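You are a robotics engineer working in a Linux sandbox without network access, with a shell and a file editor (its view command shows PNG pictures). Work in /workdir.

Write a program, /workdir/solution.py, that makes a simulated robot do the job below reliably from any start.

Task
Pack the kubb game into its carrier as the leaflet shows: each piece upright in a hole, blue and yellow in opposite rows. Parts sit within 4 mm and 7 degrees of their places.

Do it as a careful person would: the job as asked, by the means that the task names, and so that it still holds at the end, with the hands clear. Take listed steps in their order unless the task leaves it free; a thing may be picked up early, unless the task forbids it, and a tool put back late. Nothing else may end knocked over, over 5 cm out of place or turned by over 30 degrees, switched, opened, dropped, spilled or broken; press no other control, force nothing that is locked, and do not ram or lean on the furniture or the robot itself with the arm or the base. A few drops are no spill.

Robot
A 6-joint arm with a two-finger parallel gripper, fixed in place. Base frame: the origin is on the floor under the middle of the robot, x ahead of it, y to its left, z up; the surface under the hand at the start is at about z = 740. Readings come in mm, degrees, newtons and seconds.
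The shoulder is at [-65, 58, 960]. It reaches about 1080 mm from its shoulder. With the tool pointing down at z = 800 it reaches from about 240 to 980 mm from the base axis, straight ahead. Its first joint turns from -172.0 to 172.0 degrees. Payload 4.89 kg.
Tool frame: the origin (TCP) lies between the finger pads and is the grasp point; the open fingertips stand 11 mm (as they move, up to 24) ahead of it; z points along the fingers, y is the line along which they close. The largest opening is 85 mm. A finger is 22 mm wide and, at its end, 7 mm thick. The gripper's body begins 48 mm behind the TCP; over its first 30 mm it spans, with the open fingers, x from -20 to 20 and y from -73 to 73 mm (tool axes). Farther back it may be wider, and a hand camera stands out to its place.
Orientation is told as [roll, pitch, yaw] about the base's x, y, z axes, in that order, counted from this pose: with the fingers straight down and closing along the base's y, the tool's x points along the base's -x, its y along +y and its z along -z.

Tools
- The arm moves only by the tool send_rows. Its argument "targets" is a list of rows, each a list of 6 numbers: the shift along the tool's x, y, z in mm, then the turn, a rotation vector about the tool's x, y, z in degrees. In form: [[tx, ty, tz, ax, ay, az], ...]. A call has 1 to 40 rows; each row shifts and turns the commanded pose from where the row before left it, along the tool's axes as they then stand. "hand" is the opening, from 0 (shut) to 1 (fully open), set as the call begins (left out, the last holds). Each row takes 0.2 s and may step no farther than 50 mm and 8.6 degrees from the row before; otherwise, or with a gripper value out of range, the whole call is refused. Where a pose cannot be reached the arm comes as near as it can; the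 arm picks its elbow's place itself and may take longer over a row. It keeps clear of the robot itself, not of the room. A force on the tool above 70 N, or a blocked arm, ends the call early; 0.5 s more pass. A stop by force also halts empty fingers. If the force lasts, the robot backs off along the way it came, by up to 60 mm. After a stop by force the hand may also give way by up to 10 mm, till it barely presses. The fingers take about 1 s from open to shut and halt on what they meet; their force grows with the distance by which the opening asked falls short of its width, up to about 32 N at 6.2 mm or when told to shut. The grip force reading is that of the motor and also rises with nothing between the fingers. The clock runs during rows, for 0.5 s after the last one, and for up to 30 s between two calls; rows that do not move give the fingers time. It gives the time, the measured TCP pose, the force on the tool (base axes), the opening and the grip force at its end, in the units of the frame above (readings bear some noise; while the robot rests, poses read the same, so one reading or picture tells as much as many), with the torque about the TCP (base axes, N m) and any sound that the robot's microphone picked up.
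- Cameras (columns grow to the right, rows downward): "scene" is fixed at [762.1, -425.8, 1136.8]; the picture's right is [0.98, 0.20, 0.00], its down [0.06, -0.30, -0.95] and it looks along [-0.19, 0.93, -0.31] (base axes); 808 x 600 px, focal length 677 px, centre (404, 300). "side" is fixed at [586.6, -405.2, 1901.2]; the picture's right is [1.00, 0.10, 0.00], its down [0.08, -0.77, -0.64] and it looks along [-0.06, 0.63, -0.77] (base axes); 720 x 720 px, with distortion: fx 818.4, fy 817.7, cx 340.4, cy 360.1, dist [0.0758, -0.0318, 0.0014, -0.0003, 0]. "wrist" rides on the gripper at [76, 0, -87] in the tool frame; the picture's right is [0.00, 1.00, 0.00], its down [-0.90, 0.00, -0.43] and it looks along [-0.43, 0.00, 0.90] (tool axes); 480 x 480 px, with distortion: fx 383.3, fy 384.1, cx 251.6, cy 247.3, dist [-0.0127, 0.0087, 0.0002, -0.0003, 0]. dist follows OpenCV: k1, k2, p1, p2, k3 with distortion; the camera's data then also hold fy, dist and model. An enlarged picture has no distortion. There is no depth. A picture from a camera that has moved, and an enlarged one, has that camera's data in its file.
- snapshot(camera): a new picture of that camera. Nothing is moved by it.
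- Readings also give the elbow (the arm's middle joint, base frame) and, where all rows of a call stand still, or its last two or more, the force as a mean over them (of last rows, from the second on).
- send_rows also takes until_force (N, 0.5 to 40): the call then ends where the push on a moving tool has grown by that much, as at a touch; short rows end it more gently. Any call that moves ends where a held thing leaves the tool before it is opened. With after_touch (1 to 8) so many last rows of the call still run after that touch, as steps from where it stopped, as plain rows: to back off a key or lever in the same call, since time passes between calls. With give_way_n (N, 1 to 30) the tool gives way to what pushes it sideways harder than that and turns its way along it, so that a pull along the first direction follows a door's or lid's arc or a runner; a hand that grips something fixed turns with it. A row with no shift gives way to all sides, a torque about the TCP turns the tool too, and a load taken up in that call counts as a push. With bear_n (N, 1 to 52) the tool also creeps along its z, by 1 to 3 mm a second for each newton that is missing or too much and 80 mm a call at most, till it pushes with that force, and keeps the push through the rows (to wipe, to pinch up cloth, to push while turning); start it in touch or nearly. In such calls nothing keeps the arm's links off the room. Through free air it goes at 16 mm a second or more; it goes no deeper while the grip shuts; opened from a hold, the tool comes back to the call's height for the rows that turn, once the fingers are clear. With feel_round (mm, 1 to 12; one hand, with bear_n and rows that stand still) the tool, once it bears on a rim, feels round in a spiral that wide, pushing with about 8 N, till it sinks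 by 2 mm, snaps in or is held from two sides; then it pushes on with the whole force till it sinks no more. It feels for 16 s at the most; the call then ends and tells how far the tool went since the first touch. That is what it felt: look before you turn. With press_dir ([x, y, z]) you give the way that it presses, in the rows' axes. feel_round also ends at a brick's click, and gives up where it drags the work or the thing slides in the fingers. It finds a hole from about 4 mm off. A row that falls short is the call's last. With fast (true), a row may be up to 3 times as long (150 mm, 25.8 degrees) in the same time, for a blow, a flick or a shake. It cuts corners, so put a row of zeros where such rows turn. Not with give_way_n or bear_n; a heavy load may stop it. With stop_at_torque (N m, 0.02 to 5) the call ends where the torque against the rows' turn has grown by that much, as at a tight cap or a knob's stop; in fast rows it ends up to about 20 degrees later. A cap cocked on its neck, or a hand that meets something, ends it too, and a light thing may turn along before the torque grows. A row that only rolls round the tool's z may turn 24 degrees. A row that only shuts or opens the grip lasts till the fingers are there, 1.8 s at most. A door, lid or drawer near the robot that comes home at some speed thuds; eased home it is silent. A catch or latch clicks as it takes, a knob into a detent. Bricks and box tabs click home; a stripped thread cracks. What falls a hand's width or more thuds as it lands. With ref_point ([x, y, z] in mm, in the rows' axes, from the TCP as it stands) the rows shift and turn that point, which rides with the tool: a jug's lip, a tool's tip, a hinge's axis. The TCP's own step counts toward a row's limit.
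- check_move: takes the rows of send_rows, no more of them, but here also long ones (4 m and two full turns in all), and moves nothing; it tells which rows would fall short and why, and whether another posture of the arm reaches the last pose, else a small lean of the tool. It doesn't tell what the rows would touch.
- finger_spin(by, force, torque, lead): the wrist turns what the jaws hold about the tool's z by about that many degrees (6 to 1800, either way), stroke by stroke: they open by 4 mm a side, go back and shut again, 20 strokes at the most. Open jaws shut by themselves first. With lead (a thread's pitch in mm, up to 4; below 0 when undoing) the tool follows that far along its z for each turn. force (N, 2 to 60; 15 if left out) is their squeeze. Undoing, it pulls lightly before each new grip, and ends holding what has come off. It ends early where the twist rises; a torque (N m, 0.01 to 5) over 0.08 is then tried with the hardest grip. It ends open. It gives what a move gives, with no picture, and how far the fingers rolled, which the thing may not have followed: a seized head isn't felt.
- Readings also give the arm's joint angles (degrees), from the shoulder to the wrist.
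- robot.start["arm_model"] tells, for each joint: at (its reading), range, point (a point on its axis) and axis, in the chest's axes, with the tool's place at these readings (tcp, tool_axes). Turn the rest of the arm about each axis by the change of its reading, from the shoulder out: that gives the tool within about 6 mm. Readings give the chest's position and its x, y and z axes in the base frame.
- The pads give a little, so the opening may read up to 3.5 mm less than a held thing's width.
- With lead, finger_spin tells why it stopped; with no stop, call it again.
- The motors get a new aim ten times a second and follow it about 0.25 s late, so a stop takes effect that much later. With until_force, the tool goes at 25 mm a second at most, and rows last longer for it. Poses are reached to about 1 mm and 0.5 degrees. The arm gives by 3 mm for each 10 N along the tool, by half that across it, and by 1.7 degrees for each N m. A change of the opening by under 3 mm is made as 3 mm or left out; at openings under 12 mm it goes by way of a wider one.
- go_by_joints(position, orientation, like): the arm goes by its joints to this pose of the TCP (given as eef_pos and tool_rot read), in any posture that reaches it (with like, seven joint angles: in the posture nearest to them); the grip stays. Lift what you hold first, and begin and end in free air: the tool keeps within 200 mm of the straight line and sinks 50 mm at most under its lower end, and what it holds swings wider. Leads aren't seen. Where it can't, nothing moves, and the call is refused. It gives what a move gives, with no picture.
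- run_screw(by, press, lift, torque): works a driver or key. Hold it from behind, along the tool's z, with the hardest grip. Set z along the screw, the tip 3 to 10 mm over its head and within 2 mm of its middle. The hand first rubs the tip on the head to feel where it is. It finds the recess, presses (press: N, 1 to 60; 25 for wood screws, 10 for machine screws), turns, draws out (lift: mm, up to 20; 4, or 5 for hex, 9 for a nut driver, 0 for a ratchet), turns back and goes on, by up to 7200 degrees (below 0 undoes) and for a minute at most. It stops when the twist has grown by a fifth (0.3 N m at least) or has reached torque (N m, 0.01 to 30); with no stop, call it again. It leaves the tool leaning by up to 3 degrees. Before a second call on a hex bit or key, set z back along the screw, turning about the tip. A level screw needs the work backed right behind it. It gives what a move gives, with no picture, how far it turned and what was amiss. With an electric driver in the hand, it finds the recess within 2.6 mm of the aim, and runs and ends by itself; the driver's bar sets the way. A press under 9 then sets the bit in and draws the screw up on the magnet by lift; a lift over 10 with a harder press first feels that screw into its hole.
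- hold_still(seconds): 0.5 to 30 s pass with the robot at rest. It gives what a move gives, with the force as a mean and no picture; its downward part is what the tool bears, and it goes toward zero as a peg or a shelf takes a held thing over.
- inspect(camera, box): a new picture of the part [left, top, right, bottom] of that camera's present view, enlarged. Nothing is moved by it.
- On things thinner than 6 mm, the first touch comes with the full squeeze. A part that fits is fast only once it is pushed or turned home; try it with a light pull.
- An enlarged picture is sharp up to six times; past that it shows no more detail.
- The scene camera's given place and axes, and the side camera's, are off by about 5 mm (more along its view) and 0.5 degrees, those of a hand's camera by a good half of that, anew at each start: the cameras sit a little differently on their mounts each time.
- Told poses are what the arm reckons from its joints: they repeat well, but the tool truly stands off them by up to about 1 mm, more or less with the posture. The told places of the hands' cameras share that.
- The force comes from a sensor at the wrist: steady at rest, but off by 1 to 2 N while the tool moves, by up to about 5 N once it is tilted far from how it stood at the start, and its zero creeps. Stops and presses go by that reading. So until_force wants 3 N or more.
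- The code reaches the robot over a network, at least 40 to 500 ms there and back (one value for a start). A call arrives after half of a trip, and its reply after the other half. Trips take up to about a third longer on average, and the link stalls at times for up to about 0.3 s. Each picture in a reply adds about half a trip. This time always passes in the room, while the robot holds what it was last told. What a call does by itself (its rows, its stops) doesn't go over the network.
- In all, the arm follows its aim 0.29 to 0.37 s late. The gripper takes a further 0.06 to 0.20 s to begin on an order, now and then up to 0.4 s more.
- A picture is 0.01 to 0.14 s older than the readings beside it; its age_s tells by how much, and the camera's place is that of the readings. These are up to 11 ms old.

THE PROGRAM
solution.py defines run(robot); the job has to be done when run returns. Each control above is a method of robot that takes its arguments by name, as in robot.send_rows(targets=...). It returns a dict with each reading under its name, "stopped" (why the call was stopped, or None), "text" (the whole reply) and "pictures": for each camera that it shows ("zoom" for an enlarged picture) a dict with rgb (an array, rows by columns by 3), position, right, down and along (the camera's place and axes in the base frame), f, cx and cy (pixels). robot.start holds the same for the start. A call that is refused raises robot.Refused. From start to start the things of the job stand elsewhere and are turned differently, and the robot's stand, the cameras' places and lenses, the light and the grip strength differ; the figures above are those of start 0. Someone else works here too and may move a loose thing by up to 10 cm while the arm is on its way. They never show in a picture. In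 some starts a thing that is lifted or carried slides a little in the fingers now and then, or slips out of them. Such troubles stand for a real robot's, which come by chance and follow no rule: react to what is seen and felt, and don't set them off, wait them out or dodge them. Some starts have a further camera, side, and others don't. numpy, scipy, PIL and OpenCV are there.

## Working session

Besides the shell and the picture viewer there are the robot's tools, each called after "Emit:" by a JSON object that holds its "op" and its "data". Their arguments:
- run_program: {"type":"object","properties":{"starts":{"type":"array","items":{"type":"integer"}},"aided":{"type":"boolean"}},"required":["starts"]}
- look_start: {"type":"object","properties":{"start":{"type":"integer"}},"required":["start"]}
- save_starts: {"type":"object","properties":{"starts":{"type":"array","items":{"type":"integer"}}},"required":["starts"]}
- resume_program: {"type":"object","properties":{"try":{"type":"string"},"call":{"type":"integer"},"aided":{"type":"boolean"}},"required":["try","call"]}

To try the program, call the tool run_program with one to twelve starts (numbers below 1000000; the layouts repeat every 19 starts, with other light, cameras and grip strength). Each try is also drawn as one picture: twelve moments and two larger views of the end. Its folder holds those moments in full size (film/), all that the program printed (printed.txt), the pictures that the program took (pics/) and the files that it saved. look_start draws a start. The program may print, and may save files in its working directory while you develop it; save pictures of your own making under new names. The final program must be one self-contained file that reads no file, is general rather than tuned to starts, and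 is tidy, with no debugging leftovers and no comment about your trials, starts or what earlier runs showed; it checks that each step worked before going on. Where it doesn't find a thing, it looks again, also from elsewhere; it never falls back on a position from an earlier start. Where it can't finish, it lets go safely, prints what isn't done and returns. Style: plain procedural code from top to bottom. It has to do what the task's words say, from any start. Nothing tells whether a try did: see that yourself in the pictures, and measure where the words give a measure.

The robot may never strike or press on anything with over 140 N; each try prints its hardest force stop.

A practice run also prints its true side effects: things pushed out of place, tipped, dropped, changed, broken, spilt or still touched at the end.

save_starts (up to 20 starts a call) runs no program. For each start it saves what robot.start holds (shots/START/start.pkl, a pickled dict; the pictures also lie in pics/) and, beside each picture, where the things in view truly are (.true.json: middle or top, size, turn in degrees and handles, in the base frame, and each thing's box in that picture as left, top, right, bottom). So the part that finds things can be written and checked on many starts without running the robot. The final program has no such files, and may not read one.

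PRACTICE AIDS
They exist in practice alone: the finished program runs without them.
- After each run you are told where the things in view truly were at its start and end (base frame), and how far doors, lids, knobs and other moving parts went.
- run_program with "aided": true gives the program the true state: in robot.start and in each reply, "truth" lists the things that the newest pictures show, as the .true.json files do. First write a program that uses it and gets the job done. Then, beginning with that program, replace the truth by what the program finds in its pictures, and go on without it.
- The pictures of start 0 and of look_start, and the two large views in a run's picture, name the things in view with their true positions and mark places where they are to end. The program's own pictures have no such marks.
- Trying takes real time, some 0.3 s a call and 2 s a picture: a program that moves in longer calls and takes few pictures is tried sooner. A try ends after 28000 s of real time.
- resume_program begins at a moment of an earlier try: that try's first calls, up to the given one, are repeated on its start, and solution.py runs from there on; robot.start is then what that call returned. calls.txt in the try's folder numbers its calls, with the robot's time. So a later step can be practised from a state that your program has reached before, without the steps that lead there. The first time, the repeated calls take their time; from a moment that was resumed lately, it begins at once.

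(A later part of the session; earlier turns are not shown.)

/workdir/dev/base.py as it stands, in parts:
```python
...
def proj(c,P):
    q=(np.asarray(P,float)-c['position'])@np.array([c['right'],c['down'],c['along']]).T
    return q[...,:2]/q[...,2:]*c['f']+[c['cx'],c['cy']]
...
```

View /workdir/pics/a.jpg

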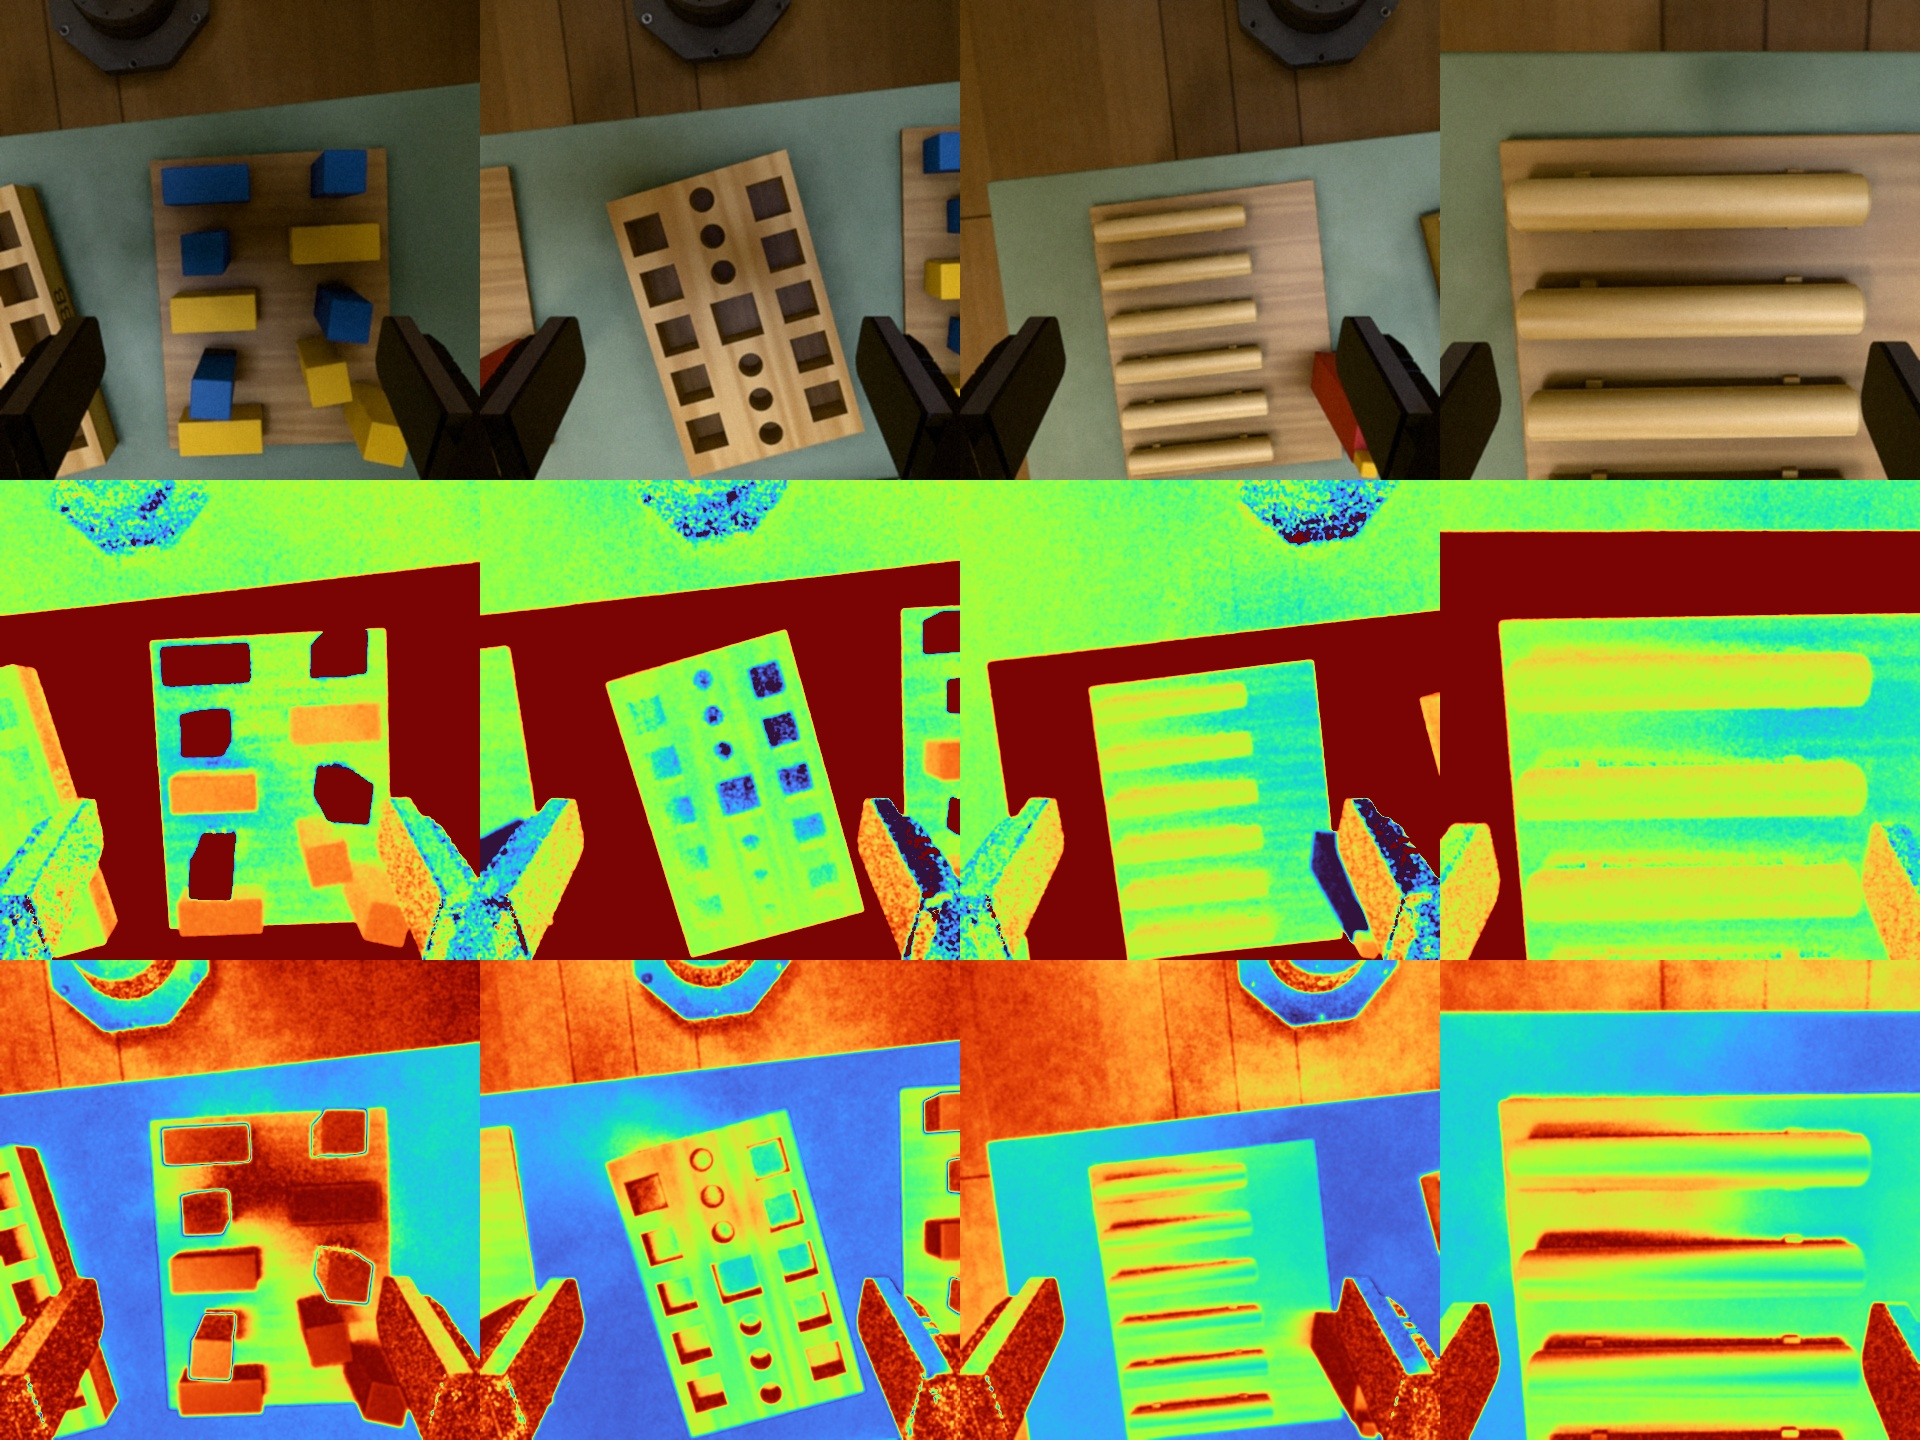

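```bash
cd /workdir; mkdir -p src; cat > src/10_head.py <<'E'
"""Packs the kubb game in the leaflet's order: yellow row, blue row, king, batons.

Things are found by fitting their known shapes to the edges in the pictures. Each piece gets a grasp, a hole and a
path that keep clear of the rest; it is measured again in the fingers above its hole and lowered by touch.
Lengths are in mm and angles in degrees; a pose is a position p and a rotation matrix R in the base frame.
"""
import itertools
from types import SimpleNamespace

import cv2
import numpy as np
from scipy.spatial.transform import Rotation

UP = np.array([0.0, 0.0, 1.0])
TOOL_DOWN = np.diag([-1.0, 1.0, -1.0])
CAMERA_AT = np.array([75.8, 0.0, -86.8])
CAMERA_AXES = np.array([[0.0, 1.0, 0.0], [-0.9026, 0.0, -0.4305], [-0.4305, 0.0, 0.9026]]).T
FULL_OPENING = 85.0
TABLE_Z = 740.0
BOARD = 8.0

ORDER = ("yellow", "blue", "king", "baton")
COUNT = {"yellow": 5, "blue": 5, "king": 1, "baton": 6}
HALF = {"yellow": (18, 18, 42.5), "blue": (18, 18, 42.5), "king": (22, 22, 65), "baton": (12, 12, 80),
        "carrier": (150, 94, 20), "leaflet": (210, 2, 148.5)}
CROWN = 14.0
LEAFLET_LEAN = 30.0
HOLE_DEPTH = 32.0
BLOCK_HOLES = [(x, y) for y in (-64, 64) for x in (-108, -54, 0, 54, 108)]
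BATON_HOLES = [(x, 0) for x in (-126, -88, -50, 50, 88, 126)]
KING_HOLE = (0, 0)
PLAY = 0.75


# ---------------------------------------------------------------- geometry

def unit(v):
    return v / np.maximum(np.linalg.norm(v, axis=-1, keepdims=True), 1e-9)


def turn(vector):
    return Rotation.from_rotvec(vector, degrees=True).as_matrix()


def turn_vector(R):
    return Rotation.from_matrix(R).as_rotvec(degrees=True)


def heading(v):
    return np.degrees(np.arctan2(v[..., 1], v[..., 0]))


def angle_between(a, b):
    return np.degrees(np.arccos(np.clip(np.sum(a * b, axis=-1), -1, 1)))


def make_thing(kind, p, R):
    """A piece's long axis is its own z; hole is set once it is packed."""
    return SimpleNamespace(kind=kind, p=np.array(p, float), R=np.array(R, float), half=np.array(HALF[kind], float),
                           hole=None, failures=0)


def parts_of(thing):
    """The solids of a thing as (middle, half size) in its own frame."""
    parts = [(np.zeros(3), thing.half)]
    if thing.kind == "king":
        parts += [(np.array([x, y, thing.half[2] + CROWN / 2]), np.array([5, 5, CROWN / 2]))
                  for x in (-17, 17) for y in (-17, 17)]
    return parts


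def solids_of(things):
    """Boxes and cylinders as (p, R, half size, is round)."""
    return [(t.p + t.R @ middle, t.R, half, t.kind == "baton") for t in things for middle, half in parts_of(t)]


def tip_reach(opening):
    """How far the fingertips stand ahead of the TCP."""
    return np.sqrt(57.5 ** 2 - (opening / 2 - 5.7) ** 2) - 33.0


def hand_solids(p, R, opening):
    """The gripper with its camera; the first four solids are the fingers."""
    h, tip = opening / 2, tip_reach(opening)
    pairs = [((0, h + 3.75, tip - 19), (11, 3.75, 19), 0),
             ((0, h + 10.5, tip - 25), (8, 3.5, 18), 0),
             ((0, h + 16, tip - 48), (14, 16, 10), 0),
             ((0, (h + 84) / 2, (tip - 126) / 2), (14, 7, 30), np.degrees(np.arctan2(35 - h, 47))),
             ((0, (h + 21) / 2, (tip - 122) / 2), (19.5, 6, 33), np.degrees(np.arctan2(6 - h, 52)))]
    boxes = [((x, side * y, z), half, (side * lean, 0, 0)) for (x, y, z), half, lean in pairs for side in (-1, 1)]
    boxes += [((0, 0, -58), (16, 27, 10), (0, 0, 0)), ((0, 0, -82), (16, 62, 14), (0, 0, 0)),
              ((-41, 0, -102), (11, 16, 19), (0, 0, 0)), ((54, 0, -117), (20, 6, 5), (0, -25, 0)),
              ((80, 0, -100), (13, 14, 13), (0, -25, 0))]
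    solids = [(p + R @ at, R @ turn(lean), np.array(half, float), False) for at, half, lean in boxes]
    return solids + [(p - 195 * R[:, 2], R, np.array([39.0, 39.0, 97.0]), True)]


def hidden_by(solids, eye, points, margin):
    """Which points lie behind one of the solids, grown by margin, as seen from eye."""
    hidden = np.zeros(len(points), bool)
    for p, R, half, is_round in solids:
        start, ray, size = (eye - p) @ R, (points - eye) @ R + 1e-9, half + margin
        low, high = (-size - start) / ray, (size - start) / ray
        enter, leave = np.minimum(low, high).max(axis=1), np.maximum(low, high).min(axis=1)
        if is_round:
            a, b = np.sum(ray[:, :2] ** 2, axis=1), ray[:, :2] @ start[:2]
            root = np.sqrt(np.maximum(b * b - a * (start[:2] @ start[:2] - size[0] ** 2), 0))
            enter, leave = np.maximum(enter, (-b - root) / a), np.minimum(leave, (-b + root) / a)
        hidden |= (enter < leave) & (enter > 0) & (enter + leave < 2)
    return hidden


E
cat > src/30_vision.py <<'E'
# ---------------------------------------------------------------- pictures

def make_view(picture, camera, mount, blockers):
    """A picture ready for measuring. mount is the camera's correction (shift and turn in its own axes)."""
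    rgb = picture["rgb"]
    if picture.get("dist") is not None:
        lens = np.array([[picture["f"], 0, picture["cx"]], [0, picture["fy"], picture["cy"]], [0, 0, 1]])
        rgb = cv2.undistort(rgb, lens, np.array(picture["dist"], float))
    rgb = cv2.GaussianBlur(rgb.astype(np.float32), (0, 0), 0.8)
    opponent = np.array([[0.4, 0.45, 0.15], [1.0, -1.0, 0.0], [0.3, 0.3, -0.6]], np.float32)
    view = SimpleNamespace(camera=camera, rgb=rgb, tones=rgb @ opponent.T, f=picture["f"], blockers=blockers,
                           centre=np.array([picture["cx"], picture["cy"]]), mount=mount,
                           told_p=np.array(picture["position"], float),
                           told_R=turn(turn_vector(np.array([picture[k] for k in ("right", "down", "along")]).T)))
    place_view(view, np.zeros(6))
    return view


def place_view(view, extra):
    shift = view.mount + extra
    view.p, view.R = view.told_p + view.told_R @ shift[:3], view.told_R @ turn(shift[3:])


def project(view, points):
    local = (points - view.p) @ view.R
    return local[..., :2] / np.maximum(local[..., 2:], 1.0) * view.f + view.centre


def in_picture(view, pixels, border):
    return np.all((pixels > border) & (pixels < np.array(view.rgb.shape[1::-1]) - 1 - border), axis=-1)


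def sample(image, pixels):
    """The image at a two-dimensional array of pixel positions."""
    return cv2.remap(image, pixels.astype(np.float32), None, cv2.INTER_LINEAR, borderMode=cv2.BORDER_REPLICATE)


# ---------------------------------------------------------------- fitting shapes to edges

def straight_edge(middle, along, half_length, outward, weight):
    """Edge samples as rows of (point, tangent, outward direction, weight)."""
    count = max(2, min(int(half_length / 2), 30))
    rows = np.tile(np.r_[middle, along, outward, weight], (count, 1))
    rows[:, :3] += np.outer(np.linspace(2 - half_length, half_length - 2, count), along)
    return rows


def round_edge(middle, radius, count):
    angles = np.linspace(0, 2 * np.pi, count, endpoint=False)
    outward = np.c_[np.cos(angles), np.sin(angles), np.zeros(count)]
    return np.c_[middle + radius * outward, np.cross(UP, outward), outward, np.ones(count)]


def box_edges(middle, half, eye, rounding):
    """The edges of a box with rounded corners that face the eye; those inside its outline count less."""
    axes, rows = np.eye(3), []
    for k, a, b in itertools.product(range(3), (-1, 1), (-1, 1)):
        i, j = (k + 1) % 3, (k + 2) % 3
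        faces = int(a * (eye - middle)[i] > half[i]) + int(b * (eye - middle)[j] > half[j])
        if faces:
            corner = a * axes[i] + b * axes[j]
            at = middle + corner * (half - rounding)
            across = (eye - at)[j] * axes[i] - (eye - at)[i] * axes[j]
            outward = unit(corner if faces == 2 else across * np.sign(across @ corner))
            rows.append(straight_edge(at + rounding * outward, axes[k], half[k], outward, 1 if faces == 1 else 0.3))
    return rows


def baton_edges(half, eye):
    radius, bevel = half[0], BEVEL
    toward = unit(eye * [1, 1, 0])
    near = min(radius / np.hypot(eye[0], eye[1]), 1.0)
    rows = []
    for side in (-1, 1):
        outward = near * toward + side * np.sqrt(1 - near ** 2) * np.cross(UP, toward)
        rows.append(straight_edge(radius * outward, UP, half[2] - bevel, outward, 1))
        rim = round_edge(side * (half[2] - bevel) * UP, radius - bevel, 20)
        faces = (rim[:, 6:9] @ eye > radius).astype(int) + int(side * eye[2] > half[2])
        corner = rim[:, 6:9] + side * UP
        across = np.cross(rim[:, 3:6], eye - rim[:, :3])
        across *= np.sign(np.sum(across * corner, axis=1, keepdims=True))
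        rim[:, 6:9] = unit(np.where(faces[:, None] == 2, corner, across))
        rim[:, :3] += bevel * rim[:, 6:9]
        rim[faces == 2, 9] = 0.3
        rows.append(rim[faces > 0])
    return rows


def carrier_edges(half):
    """The rims of the carrier's top and of its holes; outward points away from the bright top."""
    top, rows = half[2] * UP, []
    for outward in np.array([[1.0, 0, 0], [0, 1, 0], [-1, 0, 0], [0, -1, 0]]):
        along = np.cross(UP, outward)
        rows.append(straight_edge(top + outward * half, along, abs(along @ half), outward, 1))
        for hole in BLOCK_HOLES + [KING_HOLE]:
            size = HALF["king" if hole == KING_HOLE else "blue"][0] + PLAY
            rows.append(straight_edge(top + np.r_[hole, 0] + outward * size, along, size, -outward, 1)[::2])
    for hole in BATON_HOLES:
        rows.append(round_edge(top + np.r_[hole, 0], -HALF["baton"][0] - PLAY, 14))
    return rows


def visible_edges(thing, view, others):
    """Points, tangents, outward directions and weights of the edges that this view should show."""
    eye = (view.p - thing.p) @ thing.R
    if thing.kind == "carrier":
        rows = carrier_edges(thing.half)
    elif thing.kind == "baton":
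        rows = baton_edges(thing.half, eye)
    else:
        rows = [row for middle, half in parts_of(thing) for row in box_edges(middle, half, eye, ROUND)]
    rows = np.vstack(rows)
    points = thing.p + rows[:, :3] @ thing.R.T
    seen = in_picture(view, project(view, points), 6)
    seen &= ~hidden_by(solids_of(t for t in others if t is not thing) + view.blockers, view.p, points, 2.0)
    if thing.kind == "king":
        seen &= ~hidden_by(solids_of([thing]), view.p, points, -1.0)
    return points[seen], rows[seen, 3:6] @ thing.R.T, rows[seen, 6:9] @ thing.R.T, rows[seen, 9]


def edge_frames(view, points, tangents, outward):
    """Pixel, direction along and direction out of each edge sample."""
    pixels = project(view, points)
    along = unit(project(view, points + tangents) - pixels)
    normal = along[..., ::-1] * [1, -1]
    flip = np.sum(normal * (project(view, points + outward) - pixels), axis=-1, keepdims=True) < 0
    return pixels, along, np.where(flip, -normal, normal)


def edge_strength(kind, inner, outer):
    """Contrast between the tones on both sides of an edge."""
    strength = np.linalg.norm(inner - outer, axis=-1)
    return strength * np.where(inner[..., 0] > outer[..., 0], 1.0, 0.5) if kind == "carrier" else strength


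def match_edges(thing, view, others, reach):
    """Seeks the picture's edge within reach (mm) of each model edge. Gives the points, the pixel offsets, their
    change per mm that the point moves, the weights and the sharpness (0 to 1) of what was found."""
    points, tangents, outward, weights = visible_edges(thing, view, others)
    if not len(points):
        return points, np.zeros(0), points, weights, weights
    pixels, along, normal = edge_frames(view, points, tangents, outward)
    local = (points - view.p) @ view.R
    scale = view.f / local[:, 2:]
    limit = np.clip(reach * scale, 2.0, 30.0)
    steps = np.arange(-np.ceil(limit.max()) - 2, np.ceil(limit.max()) + 2.1, 0.5)
    line = pixels[:, None] + steps[:, None] * normal[:, None]
    tones = np.mean([sample(view.tones, line + k * along[:, None]) for k in (-2, -1, 0, 1, 2)], axis=0)
    strength = edge_strength(thing.kind, tones[:, :-4], tones[:, 4:])
    left, mid, right, steps = strength[:, :-2], strength[:, 1:-1], strength[:, 2:], steps[3:-3]
    contrast = mid / (tones[:, 3:-3, 0] + 40)
    merit = contrast * ((mid >= left) & (mid > right) & (np.abs(steps) <= limit)) * np.exp(-(steps / limit) ** 2)
    best = (np.arange(len(points)), merit.argmax(axis=1))
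    bend = np.maximum(2 * mid[best] - left[best] - right[best], 1e-6)
    offsets = steps[best[1]] + np.clip(0.25 * (right[best] - left[best]) / bend, -0.5, 0.5)
    sharpness = np.clip((contrast[best] - 0.015) / 0.06, 0, 1) * (merit[best] > 0)
    slope = np.c_[normal, -np.sum(normal * local[:, :2], axis=1) / local[:, 2]] * scale @ view.R.T
    return points, offsets, slope, weights, sharpness


def freedom(shift, tilt, axes=np.eye(3)):
    """A thing's likely error as columns of (shift, turn), given along and about the axes."""
    return np.kron(np.eye(2), axes) * np.r_[shift, tilt]


def fit(loose, views, others, reaches, view_error=None, mount_error=None):
    """Moves things till their edges lie on those of the pictures (robust least squares).

    loose holds pairs of a thing and its freedom. view_error and mount_error give, by camera, how far (mm, degrees)
    a single picture's place and the camera's mount may be corrected as well.
    """
    mounts = {view.camera: view.mount for view in views}
    starts = [(thing.p.copy(), thing.R.copy()) for thing, _ in loose]
    first_mounts = {camera: mount.copy() for camera, mount in mounts.items()}
    view_size = {camera: np.repeat((view_error or {}).get(camera, (0, 0)), 3) for camera in mounts}
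    mount_size = {camera: np.repeat((mount_error or {}).get(camera, (0, 0)), 3) for camera in mounts}
    mount_slot = {camera: len(loose) + len(views) + i for i, camera in enumerate(mounts)}
    state = np.zeros((len(loose) + len(views) + len(mounts), 6))
    for reach in reaches:
        rows, misses, weights, limits = [], [], [], []
        for (i, (thing, free)), (j, view) in itertools.product(enumerate(loose), enumerate(views)):
            points, offsets, slope, weight, sharpness = match_edges(thing, view, others, reach)
            block = np.zeros((len(points),) + state.shape)
            block[:, i] = np.c_[slope, np.radians(np.cross(points - thing.p, slope))] @ free
            by_camera = -np.c_[slope @ view.R, np.radians(np.cross(points - view.p, slope)) @ view.R]
            block[:, len(loose) + j] = by_camera * view_size[view.camera]
            block[:, mount_slot[view.camera]] = by_camera * mount_size[view.camera]
            rows.append(block.reshape(len(points), state.size))
            misses.append(offsets)
            weights.append(weight * sharpness)
            limits.append(np.maximum(0.3 * reach * np.linalg.norm(slope, axis=1), 0.6))
        rows, misses, weights, limits = (np.concatenate(a) for a in (rows, misses, weights, limits))
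        step = np.zeros(state.size)
        for widen in (3, 2, 1, 1):
            weighted = rows.T * (weights / (1 + ((misses - rows @ step) / (widen * limits)) ** 2) ** 2)
            step = np.linalg.solve(weighted @ rows + np.eye(state.size), weighted @ misses - state.ravel())
        state += step.reshape(state.shape)
        for (thing, free), (p, R), amount in zip(loose, starts, state):
            thing.p, thing.R = p + free[:3] @ amount, turn(free[3:] @ amount) @ R
        for camera, mount in mounts.items():
            mount[:] = first_mounts[camera] + state[mount_slot[camera]] * mount_size[camera]
        for view, amount in zip(views, state[len(loose):]):
            place_view(view, amount * view_size[view.camera])


def edge_support(thing, views, others):
    """The share of the thing's expected edges that the pictures show, and how many samples that rests on."""
    found = total = 0.0
    for view in views:
        _, offsets, slope, weights, sharpness = match_edges(thing, view, others, 1.5)
        limit = np.maximum(np.linalg.norm(slope, axis=1), 1.2)
        found += np.sum(weights * sharpness * (np.abs(offsets) < limit))
        total += weights.sum()
    return found / max(total, 1.0), total


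E
cat > dev/lib.py <<'E'
import glob,pickle,json,sys,time
ROUND=1.5;BEVEL=2.0
for f in sorted(glob.glob('/workdir/src/[0-8]*.py')): exec(compile(open(f).read(),f,'exec'))
np.set_printoptions(precision=2,suppress=True,linewidth=170)
def draw(view,things,others=None,s=1,gam=.8):
    im=cv2.resize((255*(np.clip(view.rgb,0,255)[...,::-1]/255)**gam).astype('uint8'),None,fx=s,fy=s,interpolation=cv2.INTER_CUBIC)
    for t in things:
        P,_,_,w=visible_edges(t,view,things if others is None else others)
        for u,k in zip(project(view,P),w):
            cv2.circle(im,tuple((((u+.5)*s-.5)*16).round().astype(int)),16,(0,255,0) if k==1 else (255,0,255),-1,cv2.LINE_AA,4)
    return im
def sheet(ims,n,name='a',h=None):
    h=h or ims[0].shape[0]
    ims=[cv2.resize(i,(int(i.shape[1]*h/i.shape[0]),h),interpolation=cv2.INTER_AREA) for i in ims]
    rows=[np.hstack(ims[i:i+n]) for i in range(0,len(ims),n)]
    W=max(r.shape[1] for r in rows)
    cv2.imwrite(f'/workdir/pics/{name}.jpg',np.vstack([np.pad(r,((0,0),(0,W-r.shape[1]),(0,0))) for r in rows]),[1,90])
E
cat > dev/t1.py <<'E'
exec(open('/workdir/dev/lib.py').read())
L=pickle.load(open('/workdir/runs/003_start0/log.pkl','rb'))
W=[v for v in L if v['cam']=='wrist']
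print(np.mean([(v['position']-v['tool'][0])@v['tool'][1] for v in W],0),np.std([(v['position']-v['tool'][0])@v['tool'][1] for v in W],0),1000*np.mean([v['along']@v['tool'][1] for v in W],0))
for tag in ['cal','calz']:
    mount=np.zeros(6)
    V=[make_view(v,'wrist',mount,hand_solids(*v['tool'],v['opening'])) for v in L if v['tag']==tag]
    c=make_thing('carrier',[563,559,760],turn(UP*-125))
    t=time.time()
    fit([(c,freedom((10,10,3),(.2,.2,3)))],V,[],(9,7,5,3,2,1.5,1),{'wrist':(.3,.06)},{'wrist':(3,.4)})
    print(tag,time.time()-t,c.p,turn_vector(turn(UP*125)@c.R),mount,edge_support(c,V,[]))
    for v in V:
        _,o,_,w,s=match_edges(c,v,[],1)
        place_view(v,np.zeros(6)); d=make_thing('carrier',c.p,c.R)
        fit([(d,freedom((10,10,3),(.01,.01,3)))],[v],[],(2,1.5,1))
        print('  ',d.p-c.p,turn_vector(d.R@c.R.T)[2].round(2),len(o),np.median(o).round(2),(np.median(np.abs(o-np.median(o)))*1.48).round(2))
ims=[draw(v,[c]) for v in V[:4]]
for i in (0,1):
    m=np.zeros(6); v=make_view(L[i],'scene',m,[])
    fit([(c,freedom((0,0,0),(0,0,0)))],[v],[],(15,12,9,7,5,3,2,1.5,1,1),None,{'scene':(6,.5)})
    _,o,sl,w,s=match_edges(c,v,[],1)
    print(m,edge_support(c,[v],[]),np.median(o),np.median(np.abs(o))*1.48); ims.append(draw(v,[c]))
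sheet(ims,4)
E
python3 dev/t1.py
```

```text
[ 75.74   0.6  -86.86] [0.17 0.13 0.11] [-429.79    0.32  902.92]
cal 0.278095006942749 [562.95 558.53 760.4 ] [-0.02 -0.03  0.33] [ 2.63 -1.64  3.16 -0.05  0.21  0.01] (np.float64(0.9993718592964824), np.float64(3184.0))
   [-0.19 -0.21  0.09] -0.03 428 0.22 0.19
   [-0.09 -0.17  0.07] 0.0 421 0.16 0.18
   [0.12 0.06 0.  ] 0.0 408 0.15 0.16
   [-0.16 -0.13  0.06] -0.0 408 0.13 0.17
   [ 0.08  0.1  -0.  ] -0.02 379 0.16 0.17
   [-0.16  0.08 -0.21] 0.02 401 0.14 0.18
   [-0.05 -0.07  0.09] 0.02 410 0.14 0.18
   [ 0.29  0.19 -0.03] -0.0 329 0.1 0.14
calz 0.24152112007141113 [562.96 558.58 760.41] [-0.04 -0.04  0.27] [ 2.54 -2.18  2.92 -0.11  0.19  0.07] (np.float64(1.0), np.float64(1868.0))
   [-0.06  0.   -0.04] -0.01 341 0.08 0.12
   [-0.04 -0.08  0.  ] 0.0 245 0.01 0.12
   [0.1  0.05 0.08] -0.01 245 0.0 0.11
   [-0.08 -0.1  -0.06] 0.0 231 0.02 0.11
   [ 0.13  0.02 -0.02] -0.02 188 0.05 0.13
   [-0.16  0.08 -0.08] 0.02 264 0.02 0.13
   [-0.04 -0.12 -0.03] 0.0 234 -0.03 0.11
   [0.1  0.13 0.08] 0.01 120 -0.1 0.17
[  3.69   5.2  -14.61   0.27   0.16   0.04] (np.float64(0.9813084112149533), np.float64(428.0)) 0.03480566312787728 0.10798932054367892
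[-0.72  2.05  2.12 -0.15  0.12  0.05] (np.float64(1.0), np.float64(428.0)) -0.09496549196918622 0.14315126527873404
```

```bash
cd /workdir; sed -i 's/CAMERA_AT = np.array(\[75.8, 0.0, -86.8\])/CAMERA_AT = np.array([75.7, 0.6, -86.9])/; s/0\.9026/0.9029/g; s/0\.4305/0.4298/g' src/10_head.py; cat > dev/t2.py <<'E'
exec(open('/workdir/dev/lib.py').read())
L=pickle.load(open('/workdir/runs/003_start0/log.pkl','rb'))
M={k:np.zeros(6) for k in ('wrist','scene','side')}
def mv(v): return make_view(v,v['cam'],M[v['cam']],hand_solids(*v['tool'],v['opening']))
V=[mv(v) for v in L if v['tag'] in('calz','carrier')]
c=make_thing('carrier',[563,559,760],turn(UP*-125))
fit([(c,freedom((10,10,3),(.2,.2,3)))],V,[],(15,12,9,7,5,3,2,1.5,1),{'wrist':(.3,.06)},{'wrist':(3,.4),'scene':(8,.5),'side':(8,.5)})
A=[match_edges(c,v,[],1) for v in V]
P,o,sl,w,s=(np.concatenate(a) for a in zip(*A))
P=(P-c.p)@c.R; sl=sl@c.R
for h in BLOCK_HOLES+BATON_HOLES+[KING_HOLE,None]:
    if h is None: d=P[:,:2]/[150,94]; m=np.abs(d).max(1)>.999
    else: d=P[:,:2]-h; m=np.abs(d).max(1)<23.5
    m&=np.abs(o)<1
    n=unit(d) if h in BATON_HOLES else np.sign(d)*(np.abs(d)>=np.abs(d).max(1,keepdims=True))
    x=np.linalg.lstsq(np.c_[sl[m,:2],(sl[m,:2]*n[m])],o[m],rcond=None)[0]; print(h,x)
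V=[mv(v) for v in L if v['tag'] in('king',)]
import scipy.optimize as so
def back(v,uv,z):
    d=v.R@np.r_[(np.array(uv)-v.centre)/v.f,1]; return v.p+d*(z-v.p[2])/d[2]
a,b,d=[back(V[0],u,748) for u in ([283,457],[338,502],[441,485])]
print(a,b,d)
k=make_thing('king',(a+d)/2+65*UP,turn(UP*heading(d-b)))
fit([(k,freedom((10,10,3),(.2,.2,3)))],V,[],(9,7,5,3,2))
print(k.p,turn_vector(k.R))
ims=[draw(v,[k],s=1.3) for v in V]
Vb=[mv(v) for v in L if v['tag'] in('baton',)]+[mv(L[-2])]
B=[make_thing('baton',p,turn(UP*-134)@turn([90,0,0])) for p in ([732,174,760],[768,211,760],[804,249,760])]
fit([(b,freedom((3,3,1),(.2,.2,3))) for b in B],Vb,B,(3,2,1.5,1))
for b in B: print(b.p,edge_support(b,Vb,B))
ims+=[draw(v,B,s=1.5) for v in Vb]
sheet([ims[0][:,250:800],ims[1][:,150:800],ims[2],ims[3],ims[4]],3,h=720)
E
python3 dev/t2.py
```

```text
(-108, -64) [ 0.   -0.01 -0.   -0.  ]
(-54, -64) [-0.01  0.02  0.01  0.02]
(0, -64) [0.01 0.02 0.04 0.03]
(54, -64) [0.   0.01 0.02 0.03]
(108, -64) [0.03 0.   0.05 0.03]
(-108, 64) [-0.02  0.04 -0.    0.02]
(-54, 64) [0.01 0.   0.01 0.02]
(0, 64) [-0.01 -0.    0.01  0.04]
(54, 64) [ 0.   -0.   -0.    0.02]
(108, 64) [0.01 0.   0.03 0.04]
(-126, 0) [-0.03  0.   -0.13 -0.11]
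(-88, 0) [-0.02  0.   -0.08 -0.09]
(-50, 0) [-0.01 -0.   -0.07 -0.06]
(50, 0) [ 0.01  0.01 -0.04 -0.03]
(88, 0) [-0.01  0.01 -0.05 -0.04]
(126, 0) [ 0.01  0.   -0.04 -0.01]
(0, 0) [0.01 0.   0.01 0.03]
None [ 0.02 -0.02 -0.04 -0.  ]
[718.56 426.13 748.  ] [741.36 390.25 748.  ] [778.09 412.75 748.  ]
[748.24 416.44 816.26] [-0.73  0.51 32.9 ]
[731.58 173.67 759.86] (np.float64(0.9567281658234803), np.float64(115.0))
[767.83 210.84 760.08] (np.float64(0.9831017618378003), np.float64(120.0))
[804.09 248.18 760.04] (np.float64(0.983422289864139), np.float64(114.6))
```

View /workdir/pics/a.jpg

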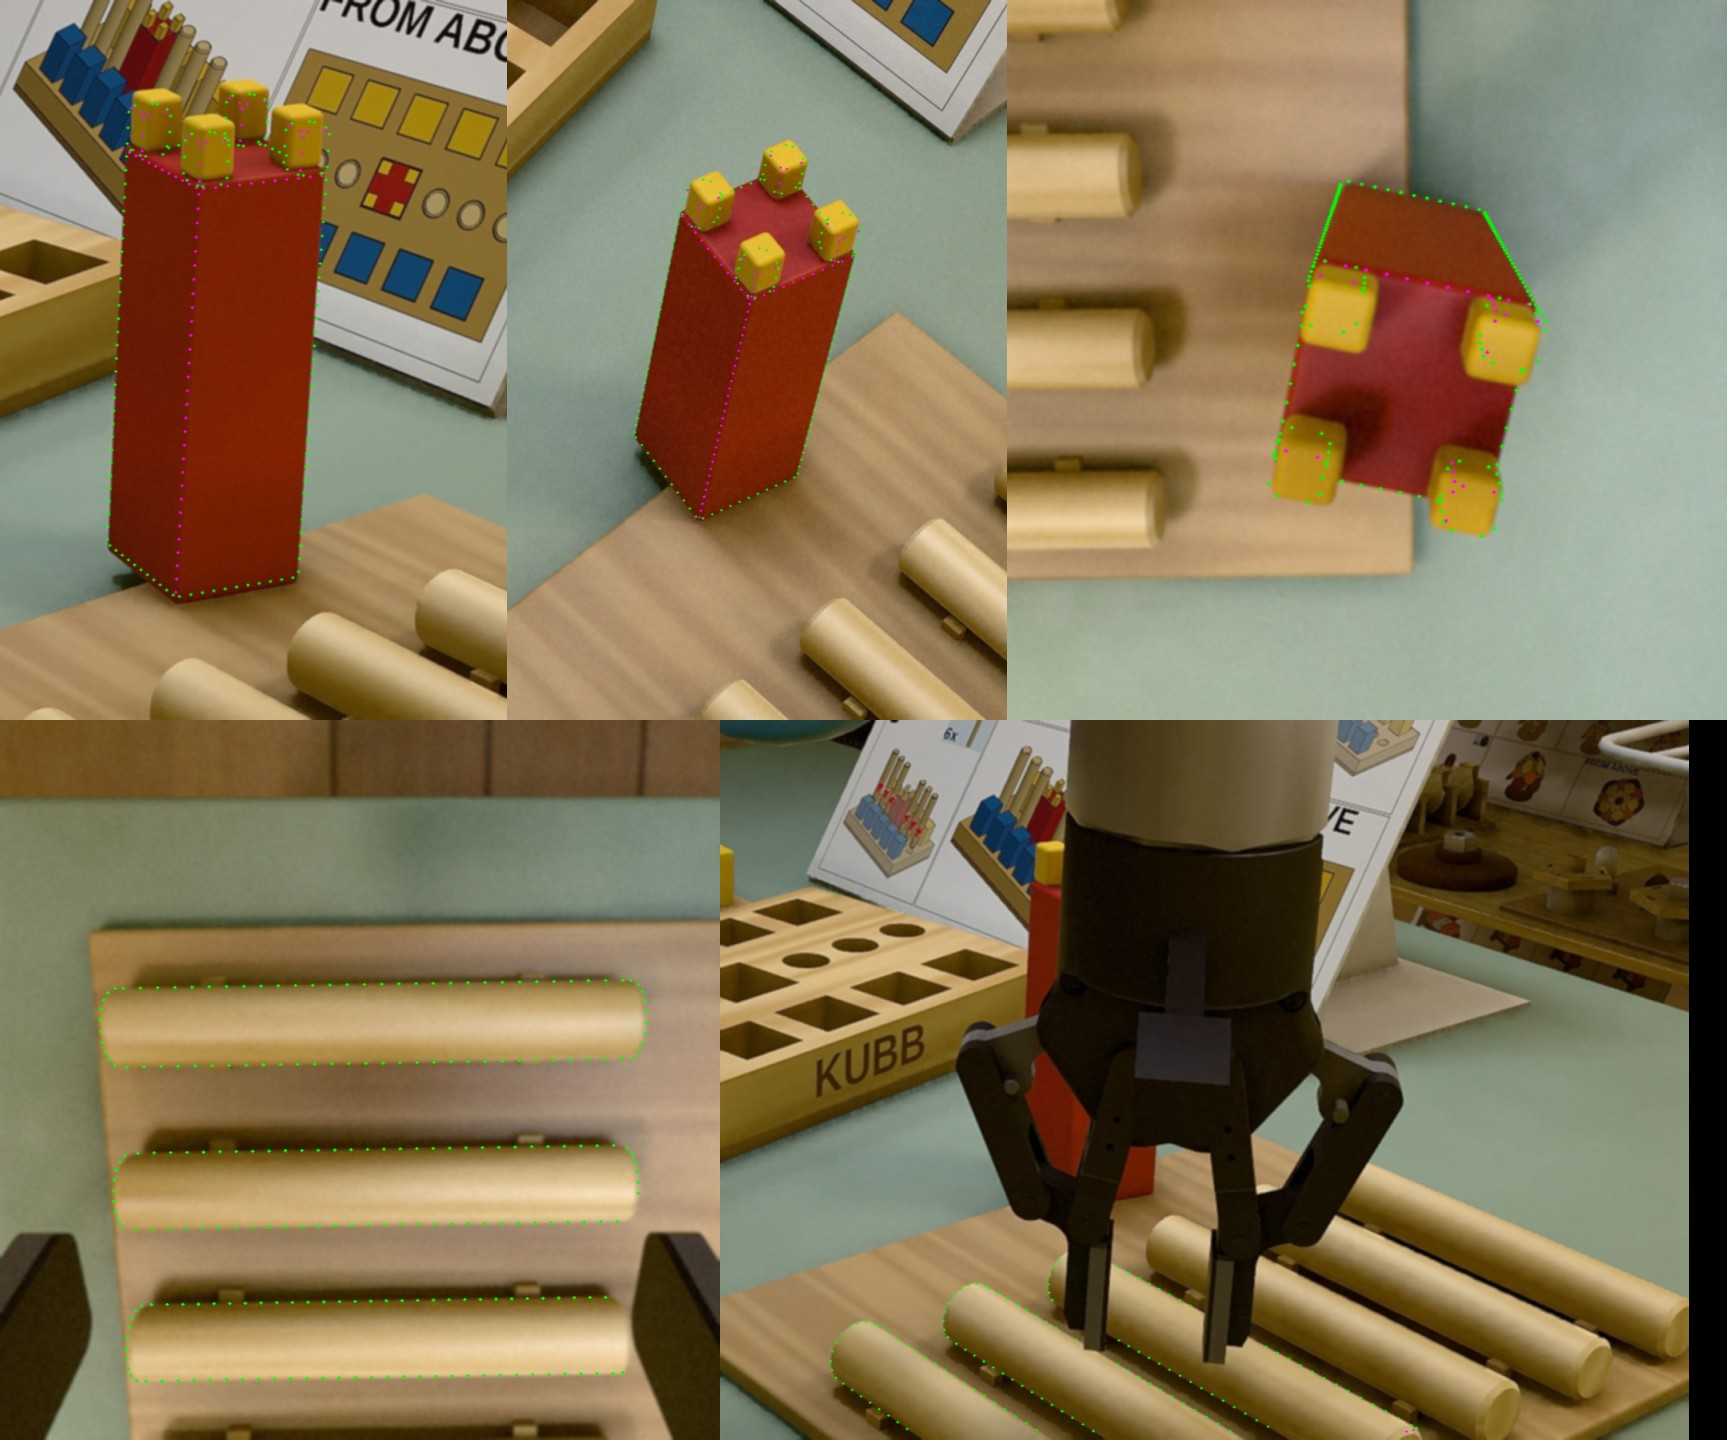

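```bash
cd /workdir; cat >> dev/t2.py <<'E'
par=dict(h=67.5,w=22,cr=15,s=5.5,o=16,r=1.5)
def parts_of(thing):
    parts = [(np.zeros(3), thing.half)]
    if thing.kind == "king":
        parts += [(np.array([x*par['o'], y*par['o'], thing.half[2] + par['cr'] / 2]), np.array([par['s'], par['s'], par['cr'] / 2])) for x in (-1, 1) for y in (-1, 1)]
    return parts
def cost():
    global ROUND
    ROUND=par['r'];k.half=np.array([par['w'],par['w'],par['h']])
    fit([(k,freedom((10,10,3),(.2,.2,3)))],V,[],(3,2,1.5,1))
    A=[match_edges(k,v,[],1.5) for v in V]
    P,o,sl,w,s=(np.concatenate(a) for a in zip(*A))
    return np.sum(w*np.minimum(np.abs(o),2))/w.sum()
for it in range(2):
  for n,vals in dict(h=[66,66.5,67,67.5,68,69],cr=[12,13,14,15,16,18],s=[5,5.5,6],o=[15.5,16,16.5,17],w=[21.75,22,22.25],r=[.5,1,1.5,2,2.5]).items():
    cs=[]
    for x in vals: par[n]=x; cs.append(cost())
    par[n]=vals[np.argmin(cs)]; print(n,np.array(cs))
cost();print(par,k.p,turn_vector(k.R))
for BEVEL in [1,1.5,2,2.5,3,3.5,4]:
    fit([(b,freedom((3,3,1),(.2,.2,3))) for b in B],Vb,B,(2,1.5,1))
    print(BEVEL,np.mean([np.abs(match_edges(b,v,B,1)[1]).mean() for b in B for v in Vb]))
# hole depth
v=mv(L[1]);ims=[]
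for v in [mv(x) for x in L if x['tag']=='calz'][4:8:3]:
    im=draw(v,[],s=2,gam=.5)
    for d,col in ((30,(0,0,255)),(32,(0,255,0)),(34,(255,0,0))):
        for x in (-1,1):
            for y in (-1,1):
                u=project(v,c.p+c.R@[22.75*x,22.75*y,20-d]); cv2.circle(im,tuple(((u+.5)*2).astype(int)),1,col,-1)
    ims.append(cv2.resize(im[230:730,230:730],None,fx=1.4,fy=1.4))
sheet(ims,2)
E
python3 dev/t2.py | tail -21
```

```text
[804.09 248.18 760.04] (np.float64(0.983422289864139), np.float64(114.6))
h [0.99 0.94 0.96 0.98 1.01 1.14]
cr [0.96 0.97 0.96 0.94 1.   1.  ]
s [0.94 0.93 1.03]
o [0.93 0.94 0.97 0.93]
w [0.87 0.93 1.07]
r [0.97 0.84 0.86 0.96 1.09]
h [0.9  0.84 0.86 0.91 0.89 0.91]
cr [0.88 0.87 0.87 0.84 0.91 0.89]
s [0.9  0.84 0.91]
o [0.88 0.89 0.88 0.84]
w [0.84 1.04 1.1 ]
r [0.97 0.84 0.87 0.96 1.1 ]
{'h': 66.5, 'w': 21.75, 'cr': 15, 's': 5.5, 'o': 17, 'r': 1} [748.22 416.86 815.1 ] [-0.17  0.19 33.61]
1 0.3313710582923997
1.5 0.34718507036884344
2 0.28322793723853584
2.5 0.2744589286842383
3 0.3019934433539942
3.5 0.36503096704610355
4 0.3737923771364282
```

View /workdir/pics/a.jpg

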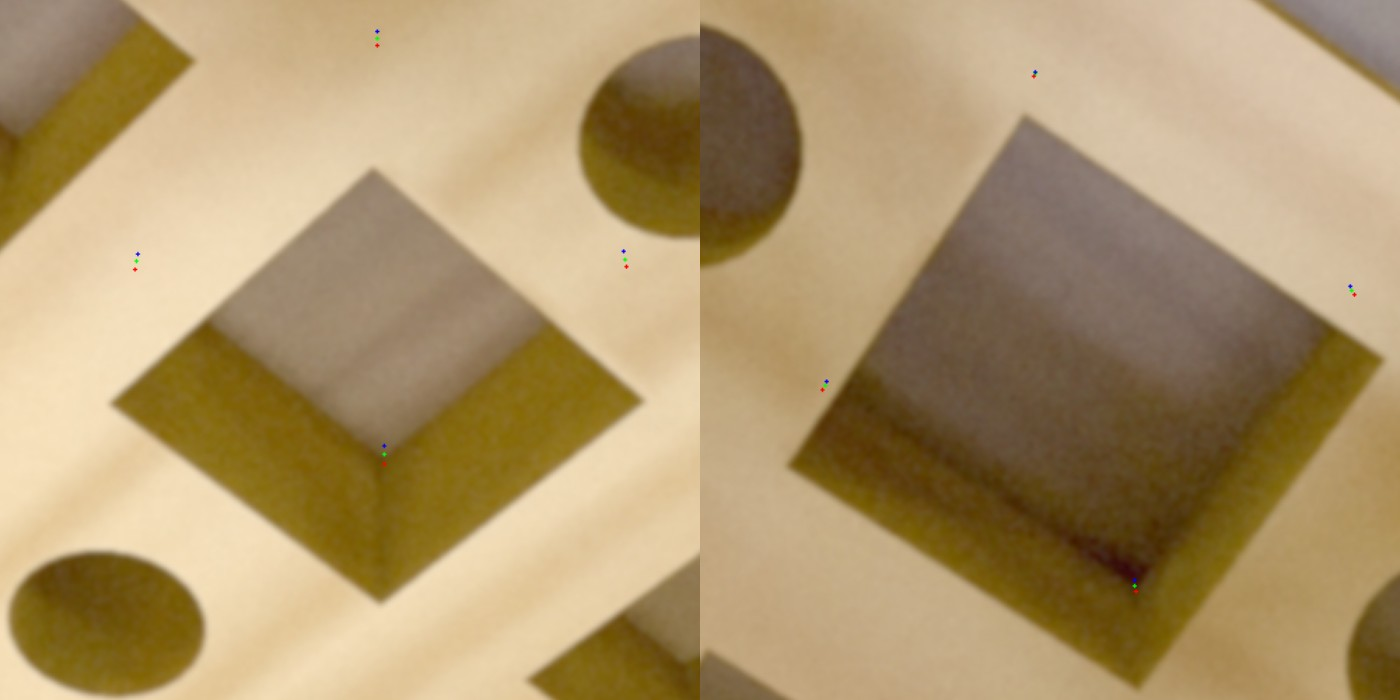

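```bash
cd /workdir; sed -i 's/fit(\[(k,freedom((10,10,3),(.2,.2,3)))\],V,\[\],(3,2,1.5,1))/fit([(k,freedom((10,10,3),(3,3,3)))],V,[],(3,2,1.5,1),{c:(.5,.05) for c in M})/; s/w=\[21.75,22,22.25\]/w=[21.5,21.75,22,22.25]/' dev/t2.py; cat >> dev/t2.py <<'E'
sheet([draw(v,[k],s=1.5)[:,a:b] for v,(a,b) in zip(V,[(300,750),(250,750),(150,720)])],3,h=900)
E
python3 dev/t2.py | tail -14 | head -7
```

```text
h [0.91 0.88 0.78 0.74 0.79 0.88]
cr [0.74 0.72 0.76 0.75 0.73 0.82]
s [0.72 0.78 0.91]
o [0.79 0.72 0.8  0.84]
w [0.91 0.73 0.83 1.11]
r [1.01 0.77 0.72 0.79 0.91]
{'h': 67.5, 'w': 21.75, 'cr': 13, 's': 5, 'o': 16, 'r': 1.5} [748.04 416.44 816.23] [-0.11  0.11 33.42]
```

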